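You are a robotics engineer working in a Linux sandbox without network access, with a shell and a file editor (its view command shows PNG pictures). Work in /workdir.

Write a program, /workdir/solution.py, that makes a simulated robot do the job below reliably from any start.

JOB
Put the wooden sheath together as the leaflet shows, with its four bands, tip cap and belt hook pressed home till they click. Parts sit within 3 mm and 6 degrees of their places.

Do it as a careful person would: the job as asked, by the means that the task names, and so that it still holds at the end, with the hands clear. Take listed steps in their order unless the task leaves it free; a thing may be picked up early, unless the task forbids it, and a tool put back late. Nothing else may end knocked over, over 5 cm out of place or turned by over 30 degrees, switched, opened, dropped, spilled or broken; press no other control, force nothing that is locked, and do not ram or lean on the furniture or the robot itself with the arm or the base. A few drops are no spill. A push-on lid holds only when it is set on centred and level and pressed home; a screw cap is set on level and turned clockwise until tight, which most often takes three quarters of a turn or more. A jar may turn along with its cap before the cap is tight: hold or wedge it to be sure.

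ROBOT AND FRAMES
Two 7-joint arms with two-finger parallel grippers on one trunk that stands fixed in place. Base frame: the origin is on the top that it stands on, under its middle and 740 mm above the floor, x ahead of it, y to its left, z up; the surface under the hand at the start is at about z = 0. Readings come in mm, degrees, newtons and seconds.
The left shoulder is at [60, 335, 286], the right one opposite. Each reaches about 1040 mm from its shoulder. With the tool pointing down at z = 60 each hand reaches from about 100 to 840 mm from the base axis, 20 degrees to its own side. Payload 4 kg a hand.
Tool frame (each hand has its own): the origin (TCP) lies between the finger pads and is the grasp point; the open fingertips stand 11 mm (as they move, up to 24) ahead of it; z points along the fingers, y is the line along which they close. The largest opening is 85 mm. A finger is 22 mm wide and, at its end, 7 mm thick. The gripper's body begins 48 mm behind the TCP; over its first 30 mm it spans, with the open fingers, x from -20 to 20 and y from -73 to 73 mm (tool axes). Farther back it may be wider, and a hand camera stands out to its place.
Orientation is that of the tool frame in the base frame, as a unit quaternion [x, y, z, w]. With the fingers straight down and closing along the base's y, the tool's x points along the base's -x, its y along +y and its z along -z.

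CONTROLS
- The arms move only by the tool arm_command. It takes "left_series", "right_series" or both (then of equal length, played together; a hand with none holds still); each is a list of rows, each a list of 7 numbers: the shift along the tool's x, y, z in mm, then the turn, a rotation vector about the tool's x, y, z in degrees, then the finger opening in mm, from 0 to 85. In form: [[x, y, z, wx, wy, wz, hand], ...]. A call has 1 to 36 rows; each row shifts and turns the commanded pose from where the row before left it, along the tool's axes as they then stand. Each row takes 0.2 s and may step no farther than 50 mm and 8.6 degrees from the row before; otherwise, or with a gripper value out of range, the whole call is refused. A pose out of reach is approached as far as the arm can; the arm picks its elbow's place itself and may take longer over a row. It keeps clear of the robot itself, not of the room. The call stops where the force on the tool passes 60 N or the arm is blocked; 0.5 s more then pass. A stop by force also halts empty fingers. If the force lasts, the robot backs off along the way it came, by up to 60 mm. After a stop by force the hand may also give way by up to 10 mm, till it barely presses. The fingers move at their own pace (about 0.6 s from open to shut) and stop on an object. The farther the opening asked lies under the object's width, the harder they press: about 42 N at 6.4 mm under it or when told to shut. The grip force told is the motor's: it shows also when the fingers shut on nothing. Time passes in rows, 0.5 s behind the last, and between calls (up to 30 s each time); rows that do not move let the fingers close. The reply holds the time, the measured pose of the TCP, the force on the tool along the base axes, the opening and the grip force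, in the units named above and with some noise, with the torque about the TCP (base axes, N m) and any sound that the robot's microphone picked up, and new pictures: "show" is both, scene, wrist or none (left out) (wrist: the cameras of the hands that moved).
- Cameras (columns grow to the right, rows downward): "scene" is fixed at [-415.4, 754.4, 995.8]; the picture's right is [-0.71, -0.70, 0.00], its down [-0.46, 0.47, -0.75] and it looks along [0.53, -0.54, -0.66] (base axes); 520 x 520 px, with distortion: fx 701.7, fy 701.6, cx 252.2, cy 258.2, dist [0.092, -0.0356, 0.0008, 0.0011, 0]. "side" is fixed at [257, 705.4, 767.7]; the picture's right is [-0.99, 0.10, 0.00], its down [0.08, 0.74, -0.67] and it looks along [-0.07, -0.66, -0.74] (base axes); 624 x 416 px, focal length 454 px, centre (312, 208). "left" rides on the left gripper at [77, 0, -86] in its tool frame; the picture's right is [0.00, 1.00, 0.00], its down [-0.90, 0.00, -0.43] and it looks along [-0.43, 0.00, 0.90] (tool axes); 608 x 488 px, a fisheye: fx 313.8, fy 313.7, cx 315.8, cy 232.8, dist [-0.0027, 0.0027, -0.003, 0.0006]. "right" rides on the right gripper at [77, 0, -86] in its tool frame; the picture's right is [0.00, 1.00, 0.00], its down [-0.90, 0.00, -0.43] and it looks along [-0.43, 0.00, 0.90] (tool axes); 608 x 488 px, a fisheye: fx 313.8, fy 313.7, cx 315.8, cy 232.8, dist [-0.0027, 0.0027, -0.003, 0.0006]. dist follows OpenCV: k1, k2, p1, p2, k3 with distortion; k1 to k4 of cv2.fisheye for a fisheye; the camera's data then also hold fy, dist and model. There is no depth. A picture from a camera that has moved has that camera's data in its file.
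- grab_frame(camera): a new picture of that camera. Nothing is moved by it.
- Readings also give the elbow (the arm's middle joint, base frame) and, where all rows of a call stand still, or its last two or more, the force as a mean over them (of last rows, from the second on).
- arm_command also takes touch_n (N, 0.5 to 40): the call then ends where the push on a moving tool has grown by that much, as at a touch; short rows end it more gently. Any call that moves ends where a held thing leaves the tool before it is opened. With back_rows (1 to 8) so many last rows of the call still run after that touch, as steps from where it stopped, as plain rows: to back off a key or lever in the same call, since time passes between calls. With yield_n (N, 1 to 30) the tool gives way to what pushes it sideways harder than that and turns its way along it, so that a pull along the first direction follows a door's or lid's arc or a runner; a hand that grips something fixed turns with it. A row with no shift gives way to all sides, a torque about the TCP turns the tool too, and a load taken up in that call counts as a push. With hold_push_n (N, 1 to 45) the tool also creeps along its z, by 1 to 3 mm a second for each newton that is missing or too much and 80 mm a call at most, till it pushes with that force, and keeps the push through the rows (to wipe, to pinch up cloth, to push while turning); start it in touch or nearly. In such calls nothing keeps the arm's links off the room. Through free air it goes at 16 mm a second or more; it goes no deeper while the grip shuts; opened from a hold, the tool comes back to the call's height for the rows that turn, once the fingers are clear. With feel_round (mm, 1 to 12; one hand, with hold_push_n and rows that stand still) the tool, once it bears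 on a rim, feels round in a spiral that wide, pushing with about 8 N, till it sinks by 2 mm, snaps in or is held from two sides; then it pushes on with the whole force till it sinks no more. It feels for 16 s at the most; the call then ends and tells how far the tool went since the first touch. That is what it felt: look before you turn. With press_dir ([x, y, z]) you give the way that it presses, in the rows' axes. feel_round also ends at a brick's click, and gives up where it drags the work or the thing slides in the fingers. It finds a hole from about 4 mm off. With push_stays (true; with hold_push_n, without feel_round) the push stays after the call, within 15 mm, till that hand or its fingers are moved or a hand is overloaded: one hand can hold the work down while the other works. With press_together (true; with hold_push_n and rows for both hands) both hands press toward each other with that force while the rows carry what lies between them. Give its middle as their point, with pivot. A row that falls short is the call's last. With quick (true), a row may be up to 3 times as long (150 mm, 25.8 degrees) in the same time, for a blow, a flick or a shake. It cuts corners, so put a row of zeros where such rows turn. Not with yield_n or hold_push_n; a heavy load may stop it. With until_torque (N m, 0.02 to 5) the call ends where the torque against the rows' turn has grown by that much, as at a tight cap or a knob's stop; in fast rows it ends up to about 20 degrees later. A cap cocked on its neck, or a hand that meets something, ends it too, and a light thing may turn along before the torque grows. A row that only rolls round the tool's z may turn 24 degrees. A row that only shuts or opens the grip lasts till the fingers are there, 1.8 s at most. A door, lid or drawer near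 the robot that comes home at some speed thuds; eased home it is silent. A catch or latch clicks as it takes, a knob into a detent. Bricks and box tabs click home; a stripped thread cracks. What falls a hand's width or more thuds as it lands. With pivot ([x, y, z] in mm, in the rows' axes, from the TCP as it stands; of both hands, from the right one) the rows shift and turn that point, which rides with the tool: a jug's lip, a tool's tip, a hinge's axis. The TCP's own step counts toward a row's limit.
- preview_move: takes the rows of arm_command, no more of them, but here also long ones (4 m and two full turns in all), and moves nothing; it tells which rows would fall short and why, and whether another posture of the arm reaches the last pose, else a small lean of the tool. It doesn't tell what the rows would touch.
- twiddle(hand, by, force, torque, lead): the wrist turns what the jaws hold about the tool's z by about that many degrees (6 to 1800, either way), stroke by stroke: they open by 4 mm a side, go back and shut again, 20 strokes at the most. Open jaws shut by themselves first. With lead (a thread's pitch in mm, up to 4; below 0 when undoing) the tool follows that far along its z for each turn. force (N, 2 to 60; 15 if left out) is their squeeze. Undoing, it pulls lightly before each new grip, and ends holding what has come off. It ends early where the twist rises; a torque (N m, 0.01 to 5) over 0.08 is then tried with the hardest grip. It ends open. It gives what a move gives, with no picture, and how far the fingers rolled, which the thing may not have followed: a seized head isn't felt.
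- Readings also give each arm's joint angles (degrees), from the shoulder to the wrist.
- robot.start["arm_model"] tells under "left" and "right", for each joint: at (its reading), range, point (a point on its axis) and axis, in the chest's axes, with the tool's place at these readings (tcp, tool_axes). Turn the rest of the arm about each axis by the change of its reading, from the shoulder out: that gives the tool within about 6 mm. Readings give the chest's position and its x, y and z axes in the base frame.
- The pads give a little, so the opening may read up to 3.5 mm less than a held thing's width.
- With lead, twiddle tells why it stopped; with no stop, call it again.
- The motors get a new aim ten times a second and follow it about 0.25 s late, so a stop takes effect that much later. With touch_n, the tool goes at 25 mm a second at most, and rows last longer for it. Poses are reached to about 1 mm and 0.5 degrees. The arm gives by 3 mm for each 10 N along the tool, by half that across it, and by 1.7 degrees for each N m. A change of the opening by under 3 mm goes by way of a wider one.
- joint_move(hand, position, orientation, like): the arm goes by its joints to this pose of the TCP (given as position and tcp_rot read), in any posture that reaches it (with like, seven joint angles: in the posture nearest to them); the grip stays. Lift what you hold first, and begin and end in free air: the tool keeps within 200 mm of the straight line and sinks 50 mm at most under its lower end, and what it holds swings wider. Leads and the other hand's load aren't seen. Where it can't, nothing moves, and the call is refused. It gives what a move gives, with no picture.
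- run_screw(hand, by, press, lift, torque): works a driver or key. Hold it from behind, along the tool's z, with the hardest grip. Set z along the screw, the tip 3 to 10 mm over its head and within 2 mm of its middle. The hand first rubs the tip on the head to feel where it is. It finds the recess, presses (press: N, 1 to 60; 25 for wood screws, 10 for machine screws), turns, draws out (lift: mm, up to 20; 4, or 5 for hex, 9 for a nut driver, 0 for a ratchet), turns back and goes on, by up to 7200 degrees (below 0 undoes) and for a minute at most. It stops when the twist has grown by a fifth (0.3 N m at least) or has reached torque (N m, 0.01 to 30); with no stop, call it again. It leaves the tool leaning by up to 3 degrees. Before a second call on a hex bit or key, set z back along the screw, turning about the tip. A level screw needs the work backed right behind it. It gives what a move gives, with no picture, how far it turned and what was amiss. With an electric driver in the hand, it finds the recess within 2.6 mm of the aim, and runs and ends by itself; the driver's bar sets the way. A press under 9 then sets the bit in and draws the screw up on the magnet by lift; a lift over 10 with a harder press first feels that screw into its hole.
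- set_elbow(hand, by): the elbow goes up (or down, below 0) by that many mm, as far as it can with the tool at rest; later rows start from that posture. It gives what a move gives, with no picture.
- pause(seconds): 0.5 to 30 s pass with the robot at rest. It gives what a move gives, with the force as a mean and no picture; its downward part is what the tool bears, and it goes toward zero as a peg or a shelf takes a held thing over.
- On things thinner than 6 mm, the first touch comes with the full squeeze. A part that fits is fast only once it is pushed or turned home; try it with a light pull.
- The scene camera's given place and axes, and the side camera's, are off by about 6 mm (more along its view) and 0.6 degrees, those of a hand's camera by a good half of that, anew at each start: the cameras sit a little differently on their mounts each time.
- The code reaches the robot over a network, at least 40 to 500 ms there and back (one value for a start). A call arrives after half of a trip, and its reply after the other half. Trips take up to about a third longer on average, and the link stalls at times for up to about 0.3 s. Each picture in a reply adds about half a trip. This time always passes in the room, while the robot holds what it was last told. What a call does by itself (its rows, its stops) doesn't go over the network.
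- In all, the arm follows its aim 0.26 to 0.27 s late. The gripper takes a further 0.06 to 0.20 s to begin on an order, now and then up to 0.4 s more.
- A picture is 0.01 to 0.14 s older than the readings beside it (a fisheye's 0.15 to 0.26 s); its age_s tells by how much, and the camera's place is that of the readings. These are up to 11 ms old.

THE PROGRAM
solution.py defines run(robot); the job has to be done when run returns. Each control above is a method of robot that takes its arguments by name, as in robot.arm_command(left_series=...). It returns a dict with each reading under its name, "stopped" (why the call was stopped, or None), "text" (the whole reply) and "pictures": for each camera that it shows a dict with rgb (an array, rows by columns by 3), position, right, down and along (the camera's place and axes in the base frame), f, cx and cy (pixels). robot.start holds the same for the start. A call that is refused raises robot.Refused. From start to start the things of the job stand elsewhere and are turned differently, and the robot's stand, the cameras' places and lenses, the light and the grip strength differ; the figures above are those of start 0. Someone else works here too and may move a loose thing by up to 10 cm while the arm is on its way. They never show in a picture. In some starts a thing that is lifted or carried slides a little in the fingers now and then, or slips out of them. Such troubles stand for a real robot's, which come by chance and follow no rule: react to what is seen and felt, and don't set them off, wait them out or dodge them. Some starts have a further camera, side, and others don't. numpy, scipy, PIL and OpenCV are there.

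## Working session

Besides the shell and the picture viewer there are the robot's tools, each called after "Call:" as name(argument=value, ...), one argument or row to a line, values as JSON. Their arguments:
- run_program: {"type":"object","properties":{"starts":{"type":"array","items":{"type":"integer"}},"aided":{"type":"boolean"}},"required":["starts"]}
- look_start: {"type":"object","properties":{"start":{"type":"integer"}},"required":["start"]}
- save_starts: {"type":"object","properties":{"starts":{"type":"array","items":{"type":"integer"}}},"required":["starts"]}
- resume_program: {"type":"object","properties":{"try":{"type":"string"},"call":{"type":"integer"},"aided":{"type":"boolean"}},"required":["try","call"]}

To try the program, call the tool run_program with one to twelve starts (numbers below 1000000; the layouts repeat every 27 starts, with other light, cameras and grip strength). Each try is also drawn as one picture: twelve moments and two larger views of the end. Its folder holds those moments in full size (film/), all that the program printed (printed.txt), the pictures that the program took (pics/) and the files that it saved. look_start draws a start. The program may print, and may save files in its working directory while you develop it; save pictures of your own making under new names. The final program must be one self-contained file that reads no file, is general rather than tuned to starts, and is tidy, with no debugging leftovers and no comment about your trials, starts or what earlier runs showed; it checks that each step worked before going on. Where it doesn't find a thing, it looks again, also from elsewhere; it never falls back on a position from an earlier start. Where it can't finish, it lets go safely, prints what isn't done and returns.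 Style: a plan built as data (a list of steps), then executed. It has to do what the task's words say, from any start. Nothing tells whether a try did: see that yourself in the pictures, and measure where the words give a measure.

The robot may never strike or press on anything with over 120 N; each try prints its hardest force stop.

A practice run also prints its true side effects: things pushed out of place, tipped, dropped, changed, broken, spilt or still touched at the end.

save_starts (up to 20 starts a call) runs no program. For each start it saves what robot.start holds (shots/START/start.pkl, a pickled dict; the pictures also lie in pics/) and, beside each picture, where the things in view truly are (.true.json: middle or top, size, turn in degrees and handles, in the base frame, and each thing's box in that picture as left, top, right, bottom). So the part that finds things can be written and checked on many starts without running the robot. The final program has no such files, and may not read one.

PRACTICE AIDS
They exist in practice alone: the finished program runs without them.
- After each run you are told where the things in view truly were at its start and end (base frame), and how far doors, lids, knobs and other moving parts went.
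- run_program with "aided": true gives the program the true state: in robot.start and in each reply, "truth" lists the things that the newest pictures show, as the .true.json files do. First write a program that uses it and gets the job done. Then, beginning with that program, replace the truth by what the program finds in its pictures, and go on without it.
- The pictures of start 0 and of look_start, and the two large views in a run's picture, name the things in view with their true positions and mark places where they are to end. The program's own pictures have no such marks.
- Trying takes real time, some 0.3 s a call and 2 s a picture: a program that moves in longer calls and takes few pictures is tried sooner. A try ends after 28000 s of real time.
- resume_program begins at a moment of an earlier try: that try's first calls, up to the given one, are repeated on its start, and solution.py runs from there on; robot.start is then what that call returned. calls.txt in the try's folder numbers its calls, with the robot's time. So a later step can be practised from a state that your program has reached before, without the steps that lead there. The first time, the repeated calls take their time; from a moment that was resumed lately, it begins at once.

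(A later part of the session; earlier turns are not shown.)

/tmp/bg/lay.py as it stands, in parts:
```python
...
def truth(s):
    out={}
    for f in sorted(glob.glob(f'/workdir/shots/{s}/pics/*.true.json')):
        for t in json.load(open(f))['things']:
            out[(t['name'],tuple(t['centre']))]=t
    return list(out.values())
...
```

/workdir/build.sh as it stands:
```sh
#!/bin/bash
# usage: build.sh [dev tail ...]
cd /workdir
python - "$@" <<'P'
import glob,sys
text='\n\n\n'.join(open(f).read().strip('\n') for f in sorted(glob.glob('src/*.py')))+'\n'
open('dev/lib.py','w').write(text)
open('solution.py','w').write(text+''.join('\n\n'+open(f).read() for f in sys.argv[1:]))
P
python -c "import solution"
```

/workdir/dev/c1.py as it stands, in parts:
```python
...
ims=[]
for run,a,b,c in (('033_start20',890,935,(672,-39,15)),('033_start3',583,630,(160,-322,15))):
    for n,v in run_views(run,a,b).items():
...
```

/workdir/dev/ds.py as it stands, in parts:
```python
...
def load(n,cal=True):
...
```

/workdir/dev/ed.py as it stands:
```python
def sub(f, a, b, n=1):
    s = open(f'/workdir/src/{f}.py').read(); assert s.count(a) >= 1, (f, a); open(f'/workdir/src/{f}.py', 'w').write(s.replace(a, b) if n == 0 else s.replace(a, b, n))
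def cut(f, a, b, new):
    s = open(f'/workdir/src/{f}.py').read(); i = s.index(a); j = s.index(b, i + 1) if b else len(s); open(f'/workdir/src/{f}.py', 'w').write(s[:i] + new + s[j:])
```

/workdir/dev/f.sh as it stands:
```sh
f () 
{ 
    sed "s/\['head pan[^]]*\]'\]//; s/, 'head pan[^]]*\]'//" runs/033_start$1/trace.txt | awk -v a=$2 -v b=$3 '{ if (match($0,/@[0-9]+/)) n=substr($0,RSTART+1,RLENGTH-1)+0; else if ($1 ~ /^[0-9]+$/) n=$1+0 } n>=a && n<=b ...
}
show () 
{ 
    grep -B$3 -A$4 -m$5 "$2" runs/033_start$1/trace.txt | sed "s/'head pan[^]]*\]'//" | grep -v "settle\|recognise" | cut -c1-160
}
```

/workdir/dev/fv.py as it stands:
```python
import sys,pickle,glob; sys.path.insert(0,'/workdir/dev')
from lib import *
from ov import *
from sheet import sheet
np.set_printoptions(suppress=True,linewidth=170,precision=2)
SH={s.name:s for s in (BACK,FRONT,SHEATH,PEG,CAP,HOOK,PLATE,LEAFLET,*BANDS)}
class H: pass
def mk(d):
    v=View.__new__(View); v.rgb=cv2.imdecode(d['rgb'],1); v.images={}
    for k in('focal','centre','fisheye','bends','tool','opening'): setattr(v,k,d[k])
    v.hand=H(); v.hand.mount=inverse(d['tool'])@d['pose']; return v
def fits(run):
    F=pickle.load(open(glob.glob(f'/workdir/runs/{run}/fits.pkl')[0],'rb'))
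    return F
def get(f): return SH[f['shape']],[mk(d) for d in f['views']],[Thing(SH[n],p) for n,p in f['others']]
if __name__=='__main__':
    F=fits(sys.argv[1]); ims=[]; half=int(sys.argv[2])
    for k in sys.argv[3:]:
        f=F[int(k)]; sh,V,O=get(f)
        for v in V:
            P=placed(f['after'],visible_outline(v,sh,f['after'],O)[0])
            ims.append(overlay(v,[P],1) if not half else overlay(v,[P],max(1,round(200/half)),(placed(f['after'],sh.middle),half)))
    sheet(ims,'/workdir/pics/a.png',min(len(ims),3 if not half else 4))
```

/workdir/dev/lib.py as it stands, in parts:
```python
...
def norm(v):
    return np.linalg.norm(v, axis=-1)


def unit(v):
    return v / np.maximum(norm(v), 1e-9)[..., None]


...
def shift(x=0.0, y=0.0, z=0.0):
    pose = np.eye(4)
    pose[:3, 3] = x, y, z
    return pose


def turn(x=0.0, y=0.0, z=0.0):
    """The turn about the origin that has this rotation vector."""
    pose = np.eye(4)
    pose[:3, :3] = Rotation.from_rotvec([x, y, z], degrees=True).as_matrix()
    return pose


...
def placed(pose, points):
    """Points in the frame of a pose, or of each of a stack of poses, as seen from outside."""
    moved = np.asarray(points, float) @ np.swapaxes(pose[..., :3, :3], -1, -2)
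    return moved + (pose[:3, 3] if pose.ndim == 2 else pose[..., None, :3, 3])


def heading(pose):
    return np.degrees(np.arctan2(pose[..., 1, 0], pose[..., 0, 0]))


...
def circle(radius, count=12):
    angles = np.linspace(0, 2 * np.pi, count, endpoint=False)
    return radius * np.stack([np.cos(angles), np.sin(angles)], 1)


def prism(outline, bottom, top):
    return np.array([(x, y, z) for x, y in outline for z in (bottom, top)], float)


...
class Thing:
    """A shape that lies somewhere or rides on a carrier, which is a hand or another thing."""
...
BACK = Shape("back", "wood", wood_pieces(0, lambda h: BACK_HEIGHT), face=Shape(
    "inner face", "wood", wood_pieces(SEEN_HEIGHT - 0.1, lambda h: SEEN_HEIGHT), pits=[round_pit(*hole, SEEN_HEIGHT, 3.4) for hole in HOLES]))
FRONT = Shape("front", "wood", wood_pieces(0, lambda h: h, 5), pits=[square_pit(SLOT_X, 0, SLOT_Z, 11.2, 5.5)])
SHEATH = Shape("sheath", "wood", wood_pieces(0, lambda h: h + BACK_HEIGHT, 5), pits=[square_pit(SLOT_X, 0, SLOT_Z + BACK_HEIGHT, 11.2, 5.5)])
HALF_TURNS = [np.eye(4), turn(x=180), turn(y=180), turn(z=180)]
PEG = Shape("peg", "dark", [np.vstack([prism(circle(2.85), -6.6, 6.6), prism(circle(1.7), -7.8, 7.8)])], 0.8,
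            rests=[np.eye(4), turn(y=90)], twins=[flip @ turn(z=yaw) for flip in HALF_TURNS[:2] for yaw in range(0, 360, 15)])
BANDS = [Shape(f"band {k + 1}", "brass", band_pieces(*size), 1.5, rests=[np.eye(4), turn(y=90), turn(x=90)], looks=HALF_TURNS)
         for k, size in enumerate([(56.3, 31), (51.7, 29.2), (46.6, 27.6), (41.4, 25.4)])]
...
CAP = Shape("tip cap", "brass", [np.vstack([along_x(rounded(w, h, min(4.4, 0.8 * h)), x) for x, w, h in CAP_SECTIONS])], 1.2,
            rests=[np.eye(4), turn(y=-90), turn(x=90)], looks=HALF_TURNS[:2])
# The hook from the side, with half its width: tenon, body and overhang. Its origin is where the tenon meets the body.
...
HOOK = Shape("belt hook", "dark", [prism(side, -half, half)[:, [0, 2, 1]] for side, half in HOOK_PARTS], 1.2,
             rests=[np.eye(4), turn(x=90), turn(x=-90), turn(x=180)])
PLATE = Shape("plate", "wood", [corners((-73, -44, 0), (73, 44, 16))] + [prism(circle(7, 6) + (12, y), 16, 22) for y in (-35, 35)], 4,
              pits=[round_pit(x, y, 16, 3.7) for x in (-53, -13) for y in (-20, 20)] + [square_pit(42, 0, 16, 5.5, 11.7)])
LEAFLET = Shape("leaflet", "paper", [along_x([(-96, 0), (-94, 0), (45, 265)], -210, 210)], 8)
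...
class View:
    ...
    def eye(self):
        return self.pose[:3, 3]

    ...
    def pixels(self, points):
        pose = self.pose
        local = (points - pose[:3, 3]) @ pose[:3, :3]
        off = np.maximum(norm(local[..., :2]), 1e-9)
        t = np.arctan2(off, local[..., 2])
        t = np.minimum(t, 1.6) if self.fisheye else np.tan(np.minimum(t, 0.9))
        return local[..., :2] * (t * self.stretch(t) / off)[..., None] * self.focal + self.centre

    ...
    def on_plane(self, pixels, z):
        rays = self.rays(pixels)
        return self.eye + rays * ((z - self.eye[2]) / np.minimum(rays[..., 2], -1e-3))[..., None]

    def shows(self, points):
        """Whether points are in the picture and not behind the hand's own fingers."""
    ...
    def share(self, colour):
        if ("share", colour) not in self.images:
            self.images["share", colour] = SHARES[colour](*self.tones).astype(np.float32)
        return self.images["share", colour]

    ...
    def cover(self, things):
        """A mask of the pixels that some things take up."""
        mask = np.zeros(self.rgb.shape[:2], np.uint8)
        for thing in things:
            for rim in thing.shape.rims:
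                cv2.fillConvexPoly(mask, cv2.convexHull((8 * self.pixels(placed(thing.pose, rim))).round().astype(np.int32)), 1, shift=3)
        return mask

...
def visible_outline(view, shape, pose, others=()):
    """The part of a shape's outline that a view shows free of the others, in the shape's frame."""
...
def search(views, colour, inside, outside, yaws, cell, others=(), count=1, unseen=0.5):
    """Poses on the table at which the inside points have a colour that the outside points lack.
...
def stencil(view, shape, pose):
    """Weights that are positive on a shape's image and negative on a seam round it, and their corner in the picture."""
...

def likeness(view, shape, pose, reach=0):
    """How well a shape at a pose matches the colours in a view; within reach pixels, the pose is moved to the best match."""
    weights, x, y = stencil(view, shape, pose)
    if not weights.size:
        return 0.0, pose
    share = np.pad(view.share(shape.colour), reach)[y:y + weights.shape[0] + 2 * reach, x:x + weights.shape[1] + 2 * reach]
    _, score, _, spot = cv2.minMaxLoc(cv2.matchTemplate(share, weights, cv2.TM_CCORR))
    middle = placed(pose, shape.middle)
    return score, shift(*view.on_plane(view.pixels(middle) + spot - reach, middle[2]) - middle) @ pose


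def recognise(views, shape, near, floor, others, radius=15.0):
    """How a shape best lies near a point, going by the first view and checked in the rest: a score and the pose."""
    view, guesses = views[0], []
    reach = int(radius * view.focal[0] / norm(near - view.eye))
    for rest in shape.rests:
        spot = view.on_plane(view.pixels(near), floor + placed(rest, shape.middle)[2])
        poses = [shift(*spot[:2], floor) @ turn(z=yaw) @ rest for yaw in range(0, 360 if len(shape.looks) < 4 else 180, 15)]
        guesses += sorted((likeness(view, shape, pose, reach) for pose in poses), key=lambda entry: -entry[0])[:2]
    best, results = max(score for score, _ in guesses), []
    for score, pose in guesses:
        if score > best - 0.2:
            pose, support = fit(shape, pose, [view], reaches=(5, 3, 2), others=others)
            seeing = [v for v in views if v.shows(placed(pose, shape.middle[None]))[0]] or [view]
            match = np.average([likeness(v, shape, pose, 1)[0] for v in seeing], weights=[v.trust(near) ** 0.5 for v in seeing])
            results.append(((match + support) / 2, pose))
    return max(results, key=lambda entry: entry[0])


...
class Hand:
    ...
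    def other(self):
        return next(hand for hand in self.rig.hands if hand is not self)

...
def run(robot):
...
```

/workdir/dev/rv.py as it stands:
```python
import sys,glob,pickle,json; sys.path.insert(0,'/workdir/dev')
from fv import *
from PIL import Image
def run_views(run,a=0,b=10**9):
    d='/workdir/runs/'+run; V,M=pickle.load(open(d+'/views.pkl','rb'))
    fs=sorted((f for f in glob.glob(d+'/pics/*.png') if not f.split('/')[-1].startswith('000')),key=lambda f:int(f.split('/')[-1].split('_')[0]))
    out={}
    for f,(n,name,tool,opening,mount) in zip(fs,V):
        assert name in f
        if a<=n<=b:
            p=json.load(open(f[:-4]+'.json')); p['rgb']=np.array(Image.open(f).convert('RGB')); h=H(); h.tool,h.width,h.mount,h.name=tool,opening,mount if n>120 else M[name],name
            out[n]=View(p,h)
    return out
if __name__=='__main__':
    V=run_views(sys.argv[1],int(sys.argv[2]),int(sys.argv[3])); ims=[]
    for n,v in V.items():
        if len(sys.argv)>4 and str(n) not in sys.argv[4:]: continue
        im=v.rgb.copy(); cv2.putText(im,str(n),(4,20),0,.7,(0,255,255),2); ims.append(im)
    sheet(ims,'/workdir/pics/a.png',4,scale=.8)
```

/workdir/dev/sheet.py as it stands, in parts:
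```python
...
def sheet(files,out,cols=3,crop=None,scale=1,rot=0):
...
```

Call:
run_program(
  starts=[0,16],
)

```text
start 0: the program ran to its end; ended at 103 s after 42 calls; force stops 0; side effects: none; picture: runs/034_start0/film.png
truly, at the start (base frame, mm): sheath back middle [226.0, 129.0, 6.0], turned -103.0 degrees; carved sheath front middle [353.0, 75.0, 9.0], turned -89.0 degrees; sheath peg middle [38.0, 203.0, 8.0], turned -44.0 degrees; sheath peg middle [145.0, 79.0, 8.0], turned -145.0 degrees; sheath peg middle [244.0, 305.0, 3.0], turned -151.0 degrees; sheath peg middle [215.0, 176.0, 19.0], turned 76.0 degrees; brass band middle [380.0, -199.0, 16.0], turned 70.0 degrees; brass band middle [229.0, -82.0, 15.0], turned -101.0 degrees; brass band middle [100.0, -129.0, 14.0], turned -100.0 degrees; brass band middle [269.0, -124.0, 13.0], turned -116.0 degrees; brass tip cap middle [188.0, -330.0, 12.0], turned 101.0 degrees; belt hook middle [436.0, 366.0, 14.0], turned 112.0 degrees; sheath leaflet middle [564.0, 93.0, 133.0], turned -81.0 degrees
truly, at the end (base frame, mm): sheath back middle [226.0, 129.0, 6.0], turned -103.0 degrees; carved sheath front middle [353.0, 75.0, 9.0], turned -89.0 degrees; sheath peg middle [38.0, 203.0, 8.0], turned -44.0 degrees; sheath peg middle [145.0, 79.0, 8.0], turned -145.0 degrees; sheath peg middle [244.0, 305.0, 3.0], turned -151.0 degrees; sheath peg middle [215.0, 176.0, 19.0], turned 76.0 degrees; brass band middle [380.0, -199.0, 16.0], turned 70.0 degrees; brass band middle [229.0, -82.0, 15.0], turned -101.0 degrees; brass band middle [100.0, -129.0, 14.0], turned -100.0 degrees; brass band middle [269.0, -124.0, 13.0], turned -116.0 degrees; brass tip cap middle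 [188.0, -330.0, 12.0], turned 101.0 degrees; belt hook middle [436.0, 366.0, 14.0], turned 112.0 degrees; sheath leaflet middle [564.0, 93.0, 133.0], turned -81.0 degrees
wall (array([1., 0., 0.]), np.float64(708.2538731644803))
True at right [ 377. -211.   71.] [ 68. -25.] J [-27.  34. -36. 138. -56.   4. -59.] t 20
True at right [ 354. -100.   69.] [ 90. -25.] J [ -0.  33. -25. 131. -48.  14. -63.] t 22
True at right [355. 151.  70.] [ 90. -25.] J [  49.   41.   -2.  104.  -44.   22. -101.] t 24
True at right [ 491. -418.  345.] [180.  -0.] J [-6. 18.  8. 78. -2. 84. 14.] t 29
True at right [231. -71.  71.] [-102.  -25.] J [ 49.  41. -20. 108.  19.  60.  -3.] t 34
True at right [306. -62.  70.] [ 80. -25.] J [   6.   33.  -34.  139.    6.   -4. -139.] t 45
True at right [328.  61.  73.] [ 80. -25.] J [  29.   36.  -24.  122.   -4.    3. -143.] t 47
True at right [ 490. -420.  345.] [180.   0.] J [-51.  31. -67.  77.  28.  90. -13.] t 52
True ready right [412. -67. 177.] [127.   0.] J [  15.   18.  -27.  119.   20.   27. -109.] t 56
loop 30 20 right [382.  42. 217.] [138. -17.] J [ -3.  24. -52. 118.   3.  15. -90.] t 58
loop 45 25 right [410.  94. 270.] [145. -17.] J [ -8.  28. -60. 118.   3.   2. -85.] t 60
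loop 62 15 right [492.  94. 327.] [141.  -7.] J [  1.  22. -46. 118.   5. -16. -84.] t 62
loop 66 0 right [555.  40. 342.] [127.  -0.] J [ 17.  18. -24. 119. -13. -22. -72.] t 64
loop 20 0 right [413. -66. 178.] [127.   0.] J [ 55.  16.  23. 120. -16.  26. -73.] t 67
loop 30 -20 right [ 510. -126.  215.] [117.  17.] J [ 76.  20.  50. 121.   5.  14. -94.] t 69
loop 45 -25 right [ 567. -115.  270.] [109.  17.] J [  83.   24.   63.  120.    5.    2. -100.] t 71
loop 62 -15 right [589. -34. 328.] [113.   7.] J [  77.   21.   52.  121.    5.  -16. -104.] t 73
loop 66 0 right [554.  41. 341.] [127.   0.] J [  62.   17.   31.  120.   23.  -24. -117.] t 75
loop 20 0 right [414. -66. 177.] [127.  -0.] J [   5.   21.  -40.  118.   30.   28. -118.] t 78
pitch 0 right [ 331. -130.  158.] [127.  -0.] J [   1.   22.  -45.  118.   21.   48. -111.] t 80
   ok None 
   after right [ 330. -130.  158.] [127.  -0.] J [ 24.  17. -15. 119.   5.  45. -95.] t 82
try flipping
   ok None 
   after right [ 330. -130.  158.] [127.  -1.] J [  20.   18.  -20.  119. -173.  -45.   83.] t 93
and to the park
   ok None 
   after right [ 490. -419.  346.] [-180.    0.] J [-13.  18.  -1.  78.   0.  84.  12.] t 103

start 16: the program ran to its end; ended at 22 s after 9 calls; force stops 0; side effects: none; picture: runs/034_start16/film.png
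truly, at the start (base frame, mm): sheath back middle [673.0, 76.0, 6.0], turned 166.0 degrees; carved sheath front middle [571.0, -46.0, 9.0], turned 175.0 degrees; sheath peg middle [943.0, 36.0, 8.0], turned 115.0 degrees; sheath peg middle [624.0, 84.0, 19.0], turned 176.0 degrees; sheath peg middle [714.0, 77.0, 19.0], turned -157.0 degrees; brass band middle [278.0, 5.0, 16.0], turned 36.0 degrees; brass band middle [343.0, 62.0, 15.0], turned 166.0 degrees; brass band middle [345.0, 166.0, 14.0], turned 149.0 degrees; brass band middle [348.0, -68.0, 13.0], turned 142.0 degrees; brass tip cap middle [191.0, 160.0, 12.0], turned -32.0 degrees; belt hook middle [608.0, 37.0, 14.0], turned 164.0 degrees; sheath leaflet middle [510.0, -237.0, 133.0], turned 177.0 degrees
truly, at the end (base frame, mm): sheath back middle [673.0, 76.0, 6.0], turned 166.0 degrees; carved sheath front middle [571.0, -46.0, 9.0], turned 175.0 degrees; sheath peg middle [943.0, 36.0, 8.0], turned 115.0 degrees; sheath peg middle [624.0, 84.0, 19.0], turned 176.0 degrees; sheath peg middle [714.0, 77.0, 19.0], turned -157.0 degrees; brass band middle [278.0, 5.0, 16.0], turned 36.0 degrees; brass band middle [343.0, 62.0, 15.0], turned 166.0 degrees; brass band middle [345.0, 166.0, 14.0], turned 149.0 degrees; brass band middle [348.0, -68.0, 13.0], turned 142.0 degrees; brass tip cap middle [191.0, 160.0, 12.0], turned -32.0 degrees; belt hook middle [608.0, 37.0, 14.0], turned 164.0 degrees
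wall (array([-0., -1.,  0.]), 410.0)
start left [468. 277. 255.] [0. 0.] J [137. -51.  82.  98.  51.  91. 122.] t 0
risen left [467. 277. 336.] [ 0. -0.] J [137. -46.  78.  87.  46. 100. 127.] t 14
   ok None 
   after left [467. 277. 336.] [ 0. -0.] J [ -8.  15. -20.  85.   5.  81. 168.] t 22
```

```bash
cd /workdir && source dev/f.sh; for s in 8 9 11 26; do cut -c1-150 runs/033_start$s/printed.txt; done; grep -n "== put peg 3" -A32 runs/033_start14/trace.txt | sed "s/'head pan[^]]*\]'//" | cut -c1-170 | head -70; python - <<'P'
import sys; sys.path.insert(0,'dev')
from lay import truth
for t in truth(14):
    if 'peg' in t['name']: print(t['centre'],t['tilt'])
P
```

```text
slide band 3 on: the band 3 is not where it was
press tip cap home: the sheath is not where it was
press tip cap home: the sheath is not where it was
press tip cap home: the sheath is not where it was
The sheath is put together.
cpu 100 heard snap@429 pop@436 snap@482 snap@556 snap@648 snap@718 snap@998 snap@1075
put peg 4 in: no way was found to move the peg
The sheath is put together.
cpu 61 heard snap@453 snap@506 snap@562 snap@620 snap@695 snap@731
press tip cap home: the sheath has shifted
put the belt hook in: the sheath is not where it was
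The sheath is put together.
cpu 66 heard snap@388 snap@436 snap@484 snap@536 snap@670 snap@736
The sheath is put together.
cpu 65 heard snap@396 pop@397 snap@437 snap@508 snap@591 snap@648 snap@705 snap@758
48:== put peg 3 in @191 t=261 cpu=38
49-  take @191 peg left lean 0 w6 open 14 cost 5.6 at [876.7 115.5  31.5] yaw 90
50-    fit#12 confirm peg support 1.00 d [ 0.1  0.9 -0.0] [-0.0  0.0  0.0] at [889.6 107.1   7.8] 90.00 T [890 107   8] 22 0
51-      195 l [876.5 114.3  47.2] F [0.1 0.0 0.6] T [ 2 -2  1] w 14.8 touch 
52-      settle x1 [ 0.4  0.6 -0.4] [-0.1  0.1 -0.1]
53-      197 l [875.7 116.3  32.9] F [0.5 0.7 0.4] T [ 0 -3  1] w 14.8 touch 
54-      settle x1 [ 0.2 -0.3 -0.0] [-0.1  0.1  0.4]
55-  TROUBLE the peg did not come up @201
56-  free_hands @201 
57-      202 l [875.1 115.9  76.3] F [ 0.1 -0.2 -0.3] T [ 0 -2  1] w 0.0  ['row 2 (left hand): the held thing left the tool']
58:== put peg 3 in @206 t=289 cpu=48
59-  take @206 peg left lean -30 w6 open 22 cost 1.4 at [911.3 201.6  34.7] yaw 165
60-    fit#13 confirm peg support 0.95 d [ 0.4 -0.5 -0.0] [-0.0 -0.0 -0.0] at [915.8 200.9   7.8] 165.00 T [916 201   8] 106 0
61-      211 l [911.5 203.6  50.8] F [-0.4 -0.5 -0.3] T [-2 -2  0] w 22.0 touch 
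62-      settle x1 [ 0.2 -0.2  0.1] [-0.2 -0.0  0.1]
63-      213 l [910.6 202.2  35.6] F [0.2 0.1 0.2] T [ 1 -3 -1] w 22.0 touch 
64-      settle x3 [-0.6 -0.2  0.5] [-0.1 -0.3  0.2]
65-    fit#14 look_in_hand peg support 0.49 d [-0.2 -0.0 -0.0] [-0.0 -0.3 -0.0] at [782.8  65.2  58.2] 159.21 T [783  65  59] 100 2
66-    fit#15 confirm back support 0.83 d [-0.1  0.5  0.0] [0.0 0.0 0.1] at [655.7  56.9   5.5] -170.76 T [656  56   6] 175 90
67-  sink @222 
68-      223 l [781.7  67.0  48.7] F [ 0.8  0.2 -0.7] T [3 0 2] w 6.3 touch 
69-      settle x4 [-0.5 -0.2  0.5] [-0.0  0.4  0.1]
70-      229 l [779.9  66.1  39.2] F [0.1 0.4 0.2] T [ 1  1 -1] w 6.3 touch 
71-== put peg 4 in @231 t=322 cpu=49
72-    fit#16 confirm back support 0.79 d [-0.3  0.3  0.0] [ 0.0  0.0 -0.1] at [656.0  56.7   5.5] -170.91 T [656  56   6] 172 90
73-    pegs [True, True, False, True]
74-  take_stock @242 ['peg']
75-    recognise peg @245 [670.2  41.8  19.0] 0.38 [661.8  37.1  18.8] yaw 45 up 1
76-    recognise peg @248 [824.2  69.8  19.0] 0.24 [820.8  84.1  18.8] yaw 45 up 1
77-    recognise peg @251 [602.0 -93.0   7.0] 0.55 [589.1 -83.9   2.9] yaw 164 up -0
78-    recognise peg @254 [687.8  -3.8   7.0] 0.06 [698.6 -19.7   2.8] yaw 141 up -0
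79-    recognise peg @257 [602.0 211.5   7.0] 0.07 [612.1 192.5   2.9] yaw -92 up -0
80-    recognise peg @260 [920.5 108.2   7.0] 0.85 [922.6 105.8   2.9] yaw -20 up -0
81-  TROUBLE no way was found to move the peg @260
82-  free_hands @260 
83-== put peg 4 in @264 t=362 cpu=53
84-  TROUBLE no way was found to move the peg @264
85-  free_hands @264 
86-== put peg 4 in @268 t=367 cpu=53
87-  TROUBLE no way was found to move the peg @268
88-  free_hands @268 
89-  start_afresh @272 
90-== look the table over @272 t=373 cpu=54
[556.0, 170.0, 8.0] 0
[663.0, 85.0, 19.0] 0
[916.0, 201.0, 8.0] 0
[890.0, 107.0, 8.0] 0
```

```bash
cd /workdir && ./build.sh && cat > dev/ring.py <<'P'
import sys; sys.path.insert(0,'/workdir/dev')
from rv import *
V=run_views('033_start2',450,595); print(list(V))
ims=[]
for n in (455,458,543,546,553,556):
    if n not in V: continue
    v=V[n]; p=v.pixels(np.array([141.,-156,7])).astype(int); print(n,p,norm(v.eye-(141,-156,0)).round())
    def crop(im): return cv2.resize(cv2.getRectSubPix(im,(130,130),(float(p[0]),float(p[1]))),None,fx=2,fy=2)
    ims+=[crop(v.rgb),crop(np.dstack([(255*v.share('brass')).astype(np.uint8)]*3))]
sheet(ims,'/workdir/pics/a.png',4)
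P
python dev/ring.py; source dev/f.sh; f 2 430 600 | grep -v "settle\|preview" | cut -c1-150
```

```text
[455, 458, 461, 464, 468, 475, 478, 481, 484, 491, 496, 499, 502, 505, 509, 516, 519, 526, 531, 537, 543, 546, 553, 556, 560, 568, 571, 574, 577, 584, 589, 592, 595]
455 [441 220] 361.0
458 [331 248] 341.0
543 [313 143] 190.0
546 [324 204] 193.0
553 [341 309] 363.0
556 [294 248] 341.0
== slide band 2 on @430 t=696 cpu=49
  take @430 band 2 left lean 0 w53 open 69 cost 0.3 at [  81.9 -100.4   22.7] yaw 112
    fit#34 confirm band 2 support 0.66 d [-0.8  0.2  0.0] [-0.0 -0.0 -2.3] at [ 81.7 -99.6  14.6] -70.77 T [ 82 -99  15] -71 90
      438 l [ 81.0 -99.0  38.8] F [-1.0 -0.7  0.1] T [ 1 -1 -2] w 69.9 touch 
      440 l [  82.1 -100.1   24.4] F [ 0.4 -0.1 -0.2] T [ 3  3 -2] w 69.9 touch 
  put_down @445 left lean -0 w53 open 69 cost 0.3 at [ 330.0 -210.0   22.7] yaw 120
      447 l [ 240.3 -168.5   66.5] F [ 1.0  0.5 -0.5] T [ 0 10  1] w 0.1  ['row 9 (left hand): the held thing left the tool']
  TROUBLE the left arm was stopped on its way @447
  free_hands @447 
== slide band 2 on @452 t=733 cpu=54
  take_stock @458 ['band 2']
  take_stock @499 ['band 2']
  take_stock @537 ['band 2']
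  TROUBLE the band 2 is nowhere to be seen @546
  free_hands @546 
== slide band 2 on @550 t=875 cpu=61
  take_stock @556 ['band 2']
  take_stock @592 ['band 2']
  take @595 band 2 left lean 32 w53 open 69 cost 2.4 at [ 143.9 -161.8   24.2] yaw 111
  take @595 band 2 left lean 32 w30 open 38 cost 3.9 at [ 144.8 -154.5   26.9] yaw 21
    fit#35 confirm band 2 support 0.56 d [-0.0 -1.4 -0.3] [ 0.1 -0.0  0.0] at [ 140.2 -155.9    7.4] 21.36 T [ 141 -156    8] 111 180
      600 l [ 142.6 -153.9   42.2] F [-0.5  0.2  1.0] T [4 1 0] w 38.1 touch 
```

View /workdir/pics/a.png

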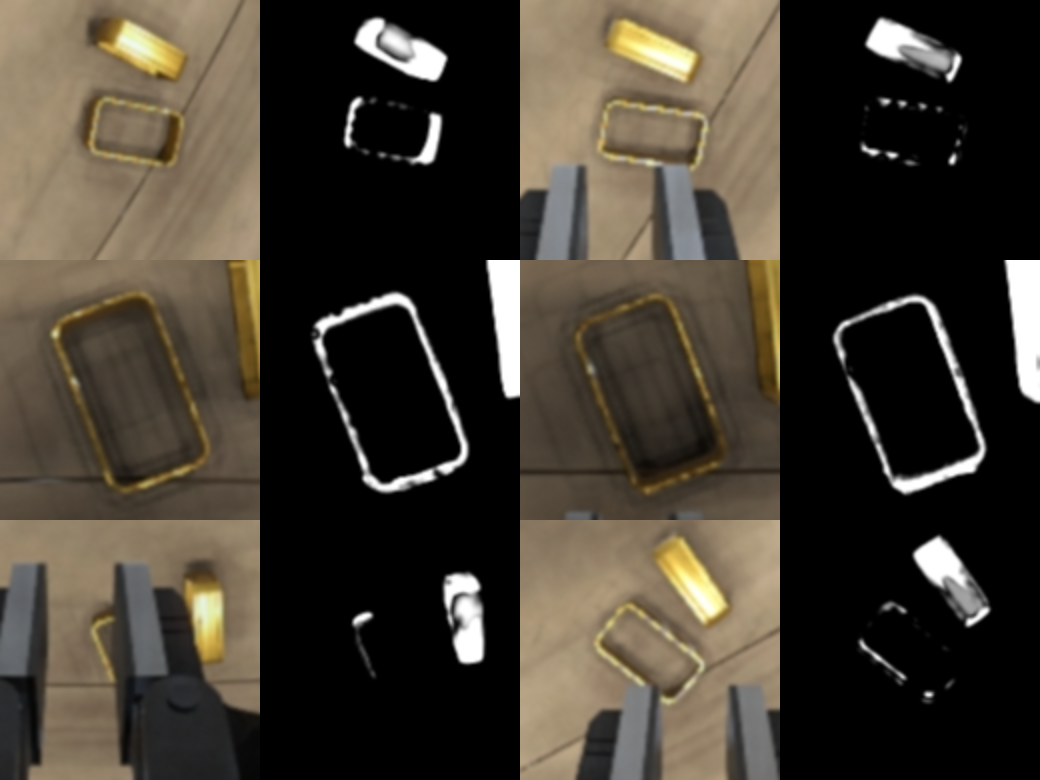

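```bash
cd /workdir && cat > dev/ring2.py <<'P'
import sys; sys.path.insert(0,'/workdir/dev')
from rv import *
np.set_printoptions(suppress=True,precision=0,linewidth=170)
V=run_views('033_start2',450,595)
S=pickle.load(open('runs/033_start2/state_452.pkl','rb'))['things']
SH={s.name: s for s in (BACK, FRONT, SHEATH, PEG, CAP, HOOK, PLATE, LEAFLET, *BANDS)}
A=[Thing(SH[n],seat) for n,seat,*_ in S]
for t,s in zip(A,S): t.lost=s[2]; t.carrier=None if s[4] is None else A[s[4]]
known=[t for t,s in zip(A,S) if s[5] and not t.lost]; leaf=A[-1]
masks=[leaf]+[t for t in known if t.shape.colour=='brass']
def spots(views,z,radius):
    inside = prism(np.vstack([circle(0.75 * radius, 12), circle(0.35 * radius, 6)]), z, z)
    return [(round(s,2),p[:2,3]) for s,p in search(views,'brass',inside,prism(circle(2*radius+4,16),z,z),[0],min(radius/2,4),masks,6,0.0)]
for ns in ((455,458),(461,464,468,475,478,481,484,491,496,499),(502,505,509,516,519,526,531,537),(553,556)):
    for z,r in((14,15),(8,24)): print(ns[0],r,*[f'{s} {p}' for s,p in spots([V[n] for n in ns],z,r)])
for n in (543,546,595):
  for near in ((141,-156,14),(150,-150,14),(160,-160,14)):
    for rad in (15,28):
        s,p=recognise([V[n]],BANDS[1],np.array(near,float),0,known,rad); print(n,near,rad,round(s,2),placed(p,BANDS[1].middle),round(heading(p)),end=' | ')
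    print()
P
OMP_NUM_THREADS=1 python dev/ring2.py
```

```text
455 15 0.25 [ 122. -160.] 0.12 [ 166. -156.] 0.0 [326. 128.] 0.0 [118.   8.] 0.0 [118. -40.] 0.0 [ 118. -408.]
455 24 0.13 [ 130. -160.] 0.02 [ 186. -156.] 0.0 [318. 136.] 0.0 [ 262. -120.] 0.0 [378. 260.] 0.0 [ 122. -328.]
461 15 0.22 [ 118. -152.] 0.2 [ 162. -152.] 0.06 [ 386. -284.] 0.03 [ 122. -188.] 0.02 [362. 228.] 0.01 [386. 260.]
461 24 0.25 [ 130. -160.] 0.02 [354. 212.] 0.02 [ 186. -156.] 0.01 [ 366. -284.] 0.01 [398. 260.] 0.0 [342. 268.]
502 15 0.2 [ 162. -156.] 0.13 [ 122. -160.] 0.09 [342. 220.] 0.01 [386. 212.] 0.01 [390. 264.] 0.01 [370. 160.]
502 24 0.16 [ 150. -152.] 0.03 [358. 224.] 0.01 [390. 272.] 0.0 [362. 104.] 0.0 [  94. -156.] 0.0 [358. -64.]
553 15 0.1 [ 154. -140.] 0.05 [ 110. -148.] 0.02 [ 162. -176.] 0.01 [354. 248.] 0.0 [ 254. -120.] 0.0 [150.  -4.]
553 24 0.08 [ 150. -152.] 0.01 [370. 244.] 0.0 [322. 184.] 0.0 [  94. -144.] 0.0 [ 146. -408.] 0.0 [ 162. -472.]
543 (141, -156, 14) 15 0.55 [ 141. -156.    7.] -15 | 543 (141, -156, 14) 28 0.55 [ 141. -156.    7.] -15 | 
543 (150, -150, 14) 15 0.55 [ 141. -156.    7.] -19 | 543 (150, -150, 14) 28 0.55 [ 141. -156.    7.] -19 | 
543 (160, -160, 14) 15 0.25 [ 154. -162.    7.] -39 | 543 (160, -160, 14) 28 0.55 [ 141. -156.    7.] -19 | 
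546 (141, -156, 14) 15 0.52 [ 140. -156.    7.] -96 | 546 (141, -156, 14) 28 0.52 [ 140. -156.    7.] -96 | 
546 (150, -150, 14) 15 0.52 [ 140. -156.    7.] -89 | 546 (150, -150, 14) 28 0.52 [ 140. -156.    7.] -89 | 
546 (160, -160, 14) 15 0.25 [ 176. -177.   15.] 7 | 546 (160, -160, 14) 28 0.72 [ 166. -194.   15.] 97 | 
595 (141, -156, 14) 15 0.57 [ 142. -156.    7.] 94 | 595 (141, -156, 14) 28 0.7 [ 161. -195.   15.] 97 | 
595 (150, -150, 14) 15 0.58 [ 142. -156.    7.] 95 | 595 (150, -150, 14) 28 0.58 [ 142. -156.    7.] 95 | 
595 (160, -160, 14) 15 0.27 [ 155. -162.    7.] -49 | 595 (160, -160, 14) 28 0.73 [ 166. -194.   15.] 97 | 
```

```bash
cd /workdir && python - <<'P'
import sys; sys.path.insert(0,'dev')
from ed import *
sub('20_shapes','rests=[np.eye(4), turn(y=-90), turn(x=90)], looks=HALF_TURNS[:2])','rests=[np.eye(4), turn(y=-90), turn(x=90), turn(y=90), turn(y=55), turn(y=90) @ turn(z=26)], looks=HALF_TURNS[:2])')
cut('40_finding','def likeness','def recognise','''def likeness(view, shape, pose, reach=0, hidden=0):
    """How well a shape at a pose matches the colours in a view; within reach pixels, the pose is moved to the best match."""
    weights, x, y = stencil(view, shape, pose)
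    if not weights.size:
        return 0.0, pose
    share = np.pad(view.share(shape.colour) * (1 - hidden), reach)[y:y + weights.shape[0] + 2 * reach, x:x + weights.shape[1] + 2 * reach]
    _, score, _, spot = cv2.minMaxLoc(cv2.matchTemplate(share, weights, cv2.TM_CCORR))
    middle = placed(pose, shape.middle)
    return score, shift(*view.on_plane(view.pixels(middle) + spot - reach, middle[2]) - middle) @ pose


''')
sub('40_finding','''def recognise(views, shape, near, floor, others, radius=15.0):''','''def recognise(views, shape, near, floor, others):''')
sub('40_finding','''    reach = int(radius * view.focal[0] / norm(near - view.eye))
''','''    reach = int((28 if shape in BANDS else 15) * view.focal[0] / norm(near - view.eye))
    hidden = view.cover([other for other in others if other.shape.colour == shape.colour])
''')
sub('40_finding','likeness(view, shape, pose, reach) for pose','likeness(view, shape, pose, reach, hidden) for pose')
P
./build.sh; source dev/f.sh; f 3 560 800 | grep -v "settle\|preview" | cut -c1-150 | head -40;  f 20 815 1000 | grep -v "settle\|preview" | cut -c1-150 | head -50
```

```text
      567 l [369.4 218.2  39.8] F [0.6 0.3 0.3] T [-3  1 -2] w 69.3 touch 
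      569 l [370.7 217.9  24.3] F [ 0.6  0.4 -0.3] T [ 3 -2 -2] w 69.3 touch 
  put_down @574 left lean -0 w53 open 69 cost 0.0 at [372.7  29.0  21.6] yaw 90
      577 l [373.2  28.9  27.4] F [ 0.8  0.6 -3.0] T [12 -2 -1] w 53.4 touch 
      579 l [373.2  28.9  23.7] F [-0.4 -0.4 -1.2] T [-2 -1 -2] w 53.4 touch ['row 5 (left hand): force']
  take @581 tip cap left lean -45 w35 open 51 cost 1.6 at [ 167.0 -310.1   25.1] yaw 21
    fit#46 confirm tip cap support 0.80 d [-0.0  0.1  0.0] [-0.0 -0.0  0.7] at [ 154.0 -315.2   11.9] -68.15 T [ 154 -315   12] 98 90
      587 l [ 167.5 -309.6   41.6] F [-0.1 -0.4  0.0] T [ 3 -3 -1] w 51.2 touch 
      589 l [ 167.8 -309.8   26.4] F [-0.4  0.6 -0.8] T [ 0  1 -2] w 51.2 touch 
      593 l [ 166.0 -310.0   70.0] F [0.2 0.0 0.4] T [-1 -1 -1] w 0.1  ['row 5 (left hand): the held thing left the tool']
  TROUBLE the tip cap did not come up @593
  free_hands @593 
== slide tip cap on @598 t=930 cpu=67
  take_stock @601 ['tip cap']
  take @604 tip cap left lean 15 w36 open 52 cost 0.6 at [ 160.9 -320.9   27.1] yaw -149
    fit#47 confirm tip cap support 0.39 d [ 3.7 -1.3 -0.0] [-0.0 -0.0 -7.4] at [ 153.2 -324.0   11.9] -156.44 T [ 161 -324   17] 115 145
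  TROUBLE the tip cap is not where it was @609
  free_hands @609 
== slide tip cap on @613 t=953 cpu=71
  take_stock @621 ['tip cap']
  take @624 tip cap left lean 15 w36 open 52 cost 0.6 at [ 160.8 -320.4   27.1] yaw -149
    fit#48 confirm tip cap support 0.40 d [ 4.1 -0.8 -0.0] [-0.0 -0.0 -7.1] at [ 153.1 -324.1   11.9] -155.99 T [ 161 -324   17] 115 145
  TROUBLE the tip cap is not where it was @629
  free_hands @629 
  start_afresh @633 
== look the table over @633 t=987 cpu=76
    calibrate left 6 249 [-0.4  0.7  0.6] [1.6 0.6 0.4]
    calibrate right 6 189 [-0.9 -0.8 -0.1] [-1.7  1.7  0.1]
    fit#49 survey leaflet support 0.76 d [ 0.3 -0.0  0.0] [-0.0  0.0  0.0] at [534.9 135.1 132.5] -95.43 T [561 133 133] -95 0
  take_stock @712 ['sheath', 'belt hook', 'tip cap', 'plate']
    fit#50 find_halves sheath support 0.83 d [-1.8  1.4  0.0] [ 0.0 -0.0 -2.0] at [380.3 -21.8  16.5] -89.98 T [381 -23  22] -90 0
    fit#51 find_plate plate support 0.22 d [1.7 0.1 0.0] [ 0.0 -0.0 -0.1] at [271.7 390.1  11.0] -0.07 T [353 106  14] -165 0
    recognise belt hook @726 [154.0 104.0  15.0] 0.81 [142.9  98.7  13.0] yaw -153 up 1
    recognise belt hook @730 [142.9  98.7  13.0] 0.86 [142.3  98.7  13.0] yaw -153 up 1
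== slide tip cap on @730 t=1143 cpu=94
  take @730 tip cap left lean 25 w36 open 52 cost 0.2 at [ 169.6 -317.5   26.8] yaw -160
    fit#52 confirm tip cap support 0.31 d [-5.3 -1.2 -0.0] [-0.0 -0.0 -5.6] at [ 158.1 -323.0   11.9] 14.58 T [ 161 -324   17] 115 145
  TROUBLE the tip cap is not where it was @733
  free_hands @733 
== slide tip cap on @737 t=1156 cpu=98
      815 l [532.9 -33.9  72.2] F [ 0.2  0.2 -1.0] T [5 1 3] w 42.8  
      816 l [529.4 -44.4  71.3] F [-0.4  0.2  1.5] T [ 2 -2  1] w 42.8 touch ['heard: snap', 'row 23 (left hand): force']
      817 l [529.2 -44.4  72.4] F [-0.0  0.2  0.1] T [-2 -3 -2] w 54.1  
  lay_down @817 
      818 r [ 491.0 -145.1   30.2] F [ 0.9  1.0 -3.0] T [ 5 -2  3] w 48.5 touch 
      819 r [ 491.1 -145.1   26.8] F [1.4 1.6 2.0] T [-27   4  -3] w 48.5 touch 
== slide tip cap on @821 t=1177 cpu=79
  take @821 tip cap right lean -15 w36 open 52 cost 0.3 at [762.9 -84.9  27.1] yaw 175
    fit#61 confirm tip cap support 0.90 d [-0.1 -0.1 -0.0] [-0.0  0.0 -0.9] at [767.2 -85.4  11.9] -6.05 T [768 -86  12] 162 90
      831 r [762.7 -84.2  42.8] F [-0.6 -0.7 -0.1] T [0 0 0] w 52.5 touch 
      833 r [763.3 -84.7  28.5] F [ 0.6 -1.2 -0.5] T [-3  1  2] w 52.5 touch 
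  put_down @837 right lean -15 w36 open 52 cost 0.3 at [385.6   0.0  27.1] yaw 180
      839 r [503.3 -24.2  70.3] F [-1.6  1.5 -1.3] T [-18 -15  -8] w 0.2  ['row 12 (right hand): the held thing left the tool']
  TROUBLE the right arm was stopped on its way @839
  free_hands @839 
== slide tip cap on @844 t=1212 cpu=82
  take_stock @850 ['tip cap']
  take_stock @892 ['tip cap']
  take @896 tip cap left lean -45 w35 open 51 cost 1.5 at [674.1 -26.4  31.5] yaw 98
    fit#62 confirm tip cap support 0.39 d [0.8 0.0 0.7] [-0.0 -2.9  0.0] at [675.0 -38.9  17.4] -174.79 T [672 -39  18] -88 154
      903 l [673.4 -24.7  46.7] F [-0.6 -0.7 -0.3] T [0 0 3] w 51.8 touch 
      906 l [673.7 -26.6  33.4] F [-0.4  0.4 -0.1] T [2 1 0] w 51.8 touch 
  TROUBLE the fingers hold 42 mm of the tip cap, not 35 @909
  free_hands @909 
== slide tip cap on @913 t=1297 cpu=88
  take_stock @920 ['tip cap']
  take @923 tip cap left lean -45 w35 open 51 cost 1.5 at [673.8 -26.0  31.5] yaw 103
    fit#63 confirm tip cap support 0.51 d [0.8 0.0 1.7] [ 0.0 -8.4  0.0] at [675.6 -37.4  17.4] -175.53 T [672 -39  18] -84 154
      929 l [674.0 -23.7  46.9] F [-0.6  0.2  0.2] T [-2  1  1] w 51.5 touch 
      931 l [675.2 -24.3  33.2] F [-1.1 -1.1  0.0] T [1 3 0] w 51.5 touch 
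  TROUBLE the fingers hold 42 mm of the tip cap, not 35 @933
  free_hands @933 
  start_afresh @937 
== look the table over @937 t=1325 cpu=92
    calibrate left 6 490 [0.5 0.1 0.5] [ 0.5 -1.4 -0.7]
    calibrate right 6 377 [ 0.0  0.2 -0.8] [ 0.8  0.2 -0.2]
    fit#64 survey leaflet support 0.60 d [ 0.3 -0.7  0.0] [-0.0 -0.0 -0.1] at [379.2 195.1 132.5] 9.19 T [375 221 133] 9 0
```

```bash
cd /workdir && cat > dev/cap2.py <<'P'
import sys; sys.path.insert(0,'/workdir/dev')
from rv import *
import lib
np.set_printoptions(suppress=True,precision=1,linewidth=170)
ims=[]
for run,a,b,at in(('033_start3',598,735,(161,-324,14)),('033_start20',844,935,(672,-39,14))):
    V=run_views(run,a,b); at=np.array(at,float)
    for n,v in V.items():
        if norm(v.eye-at)<230 and v.shows(at[None])[0]:
            out=[]; rests=CAP.rests
            for r in rests:
                CAP.rests=[r]; out.append(recognise([v],CAP,at,0,[]))
            CAP.rests=rests; s,p=recognise([v],CAP,at,0,[])
            print(run[4:],n,'obl',round(np.degrees(np.arccos(unit(v.eye-at)[2]))),np.array([100*o[0] for o in out]).round(),round(s,2),placed(p,CAP.middle),p[:3,0])
            c=v.pixels(at); im=cv2.resize(cv2.getRectSubPix(v.rgb,(100,100),(float(c[0]),float(c[1]))),None,fx=2.5,fy=2.5)
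            pts,_=visible_outline(v,CAP,p)
            for q in (v.pixels(placed(p,pts))-c+49.5+.5)*2.5-.5: cv2.circle(im,(int(q[0]),int(q[1])),1,(255,0,0),-1)
            cv2.putText(im,str(n),(4,20),0,.7,(0,255,255),2); ims.append(im)
sheet(ims,'/workdir/pics/a.png',5)
P
OMP_NUM_THREADS=1 python dev/cap2.py
```

```text
start3 604 obl 2 [51. 48. 50. 61. 75. 54.] 0.75 [ 161.3 -324.2   17.2] [ 0.2 -0.5 -0.8]
start3 609 obl 39 [46. 46. 61. 51. 74. 57.] 0.74 [ 161.  -323.6   17.2] [ 0.2 -0.5 -0.8]
start3 624 obl 2 [51. 45. 56. 63. 79. 55.] 0.79 [ 161.2 -323.7   17.2] [ 0.2 -0.5 -0.8]
start3 629 obl 39 [46. 45. 60. 51. 72. 55.] 0.72 [ 160.6 -323.7   17.2] [ 0.2 -0.5 -0.8]
start3 722 obl 1 [52. 48. 52. 64. 81. 52.] 0.81 [ 160.9 -323.3   17.2] [ 0.3 -0.5 -0.8]
start3 733 obl 48 [51. 61. 65. 48. 84. 57.] 0.84 [ 160.2 -324.5   17.2] [ 0.2 -0.5 -0.8]
start20 853 obl 2 [51. 37. 50. 73. 52. 83.] 0.83 [671.8 -38.5  17.9] [-0.4 -0.  -0.9]
start20 896 obl 2 [52. 48. 52. 70. 48. 78.] 0.78 [671.3 -38.9  17.9] [-0.4 -0.  -0.9]
start20 902 obl 6 [56. 50. 60. 74. 51. 86.] 0.86 [671.  -38.3  17.9] [-0.4 -0.  -0.9]
start20 923 obl 1 [46. 33. 51. 71. 51. 79.] 0.79 [671.9 -38.3  17.9] [-0.4 -0.  -0.9]
start20 928 obl 6 [53. 56. 64. 78. 48. 90.] 0.9 [672.1 -38.   17.9] [-0.4 -0.1 -0.9]
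```

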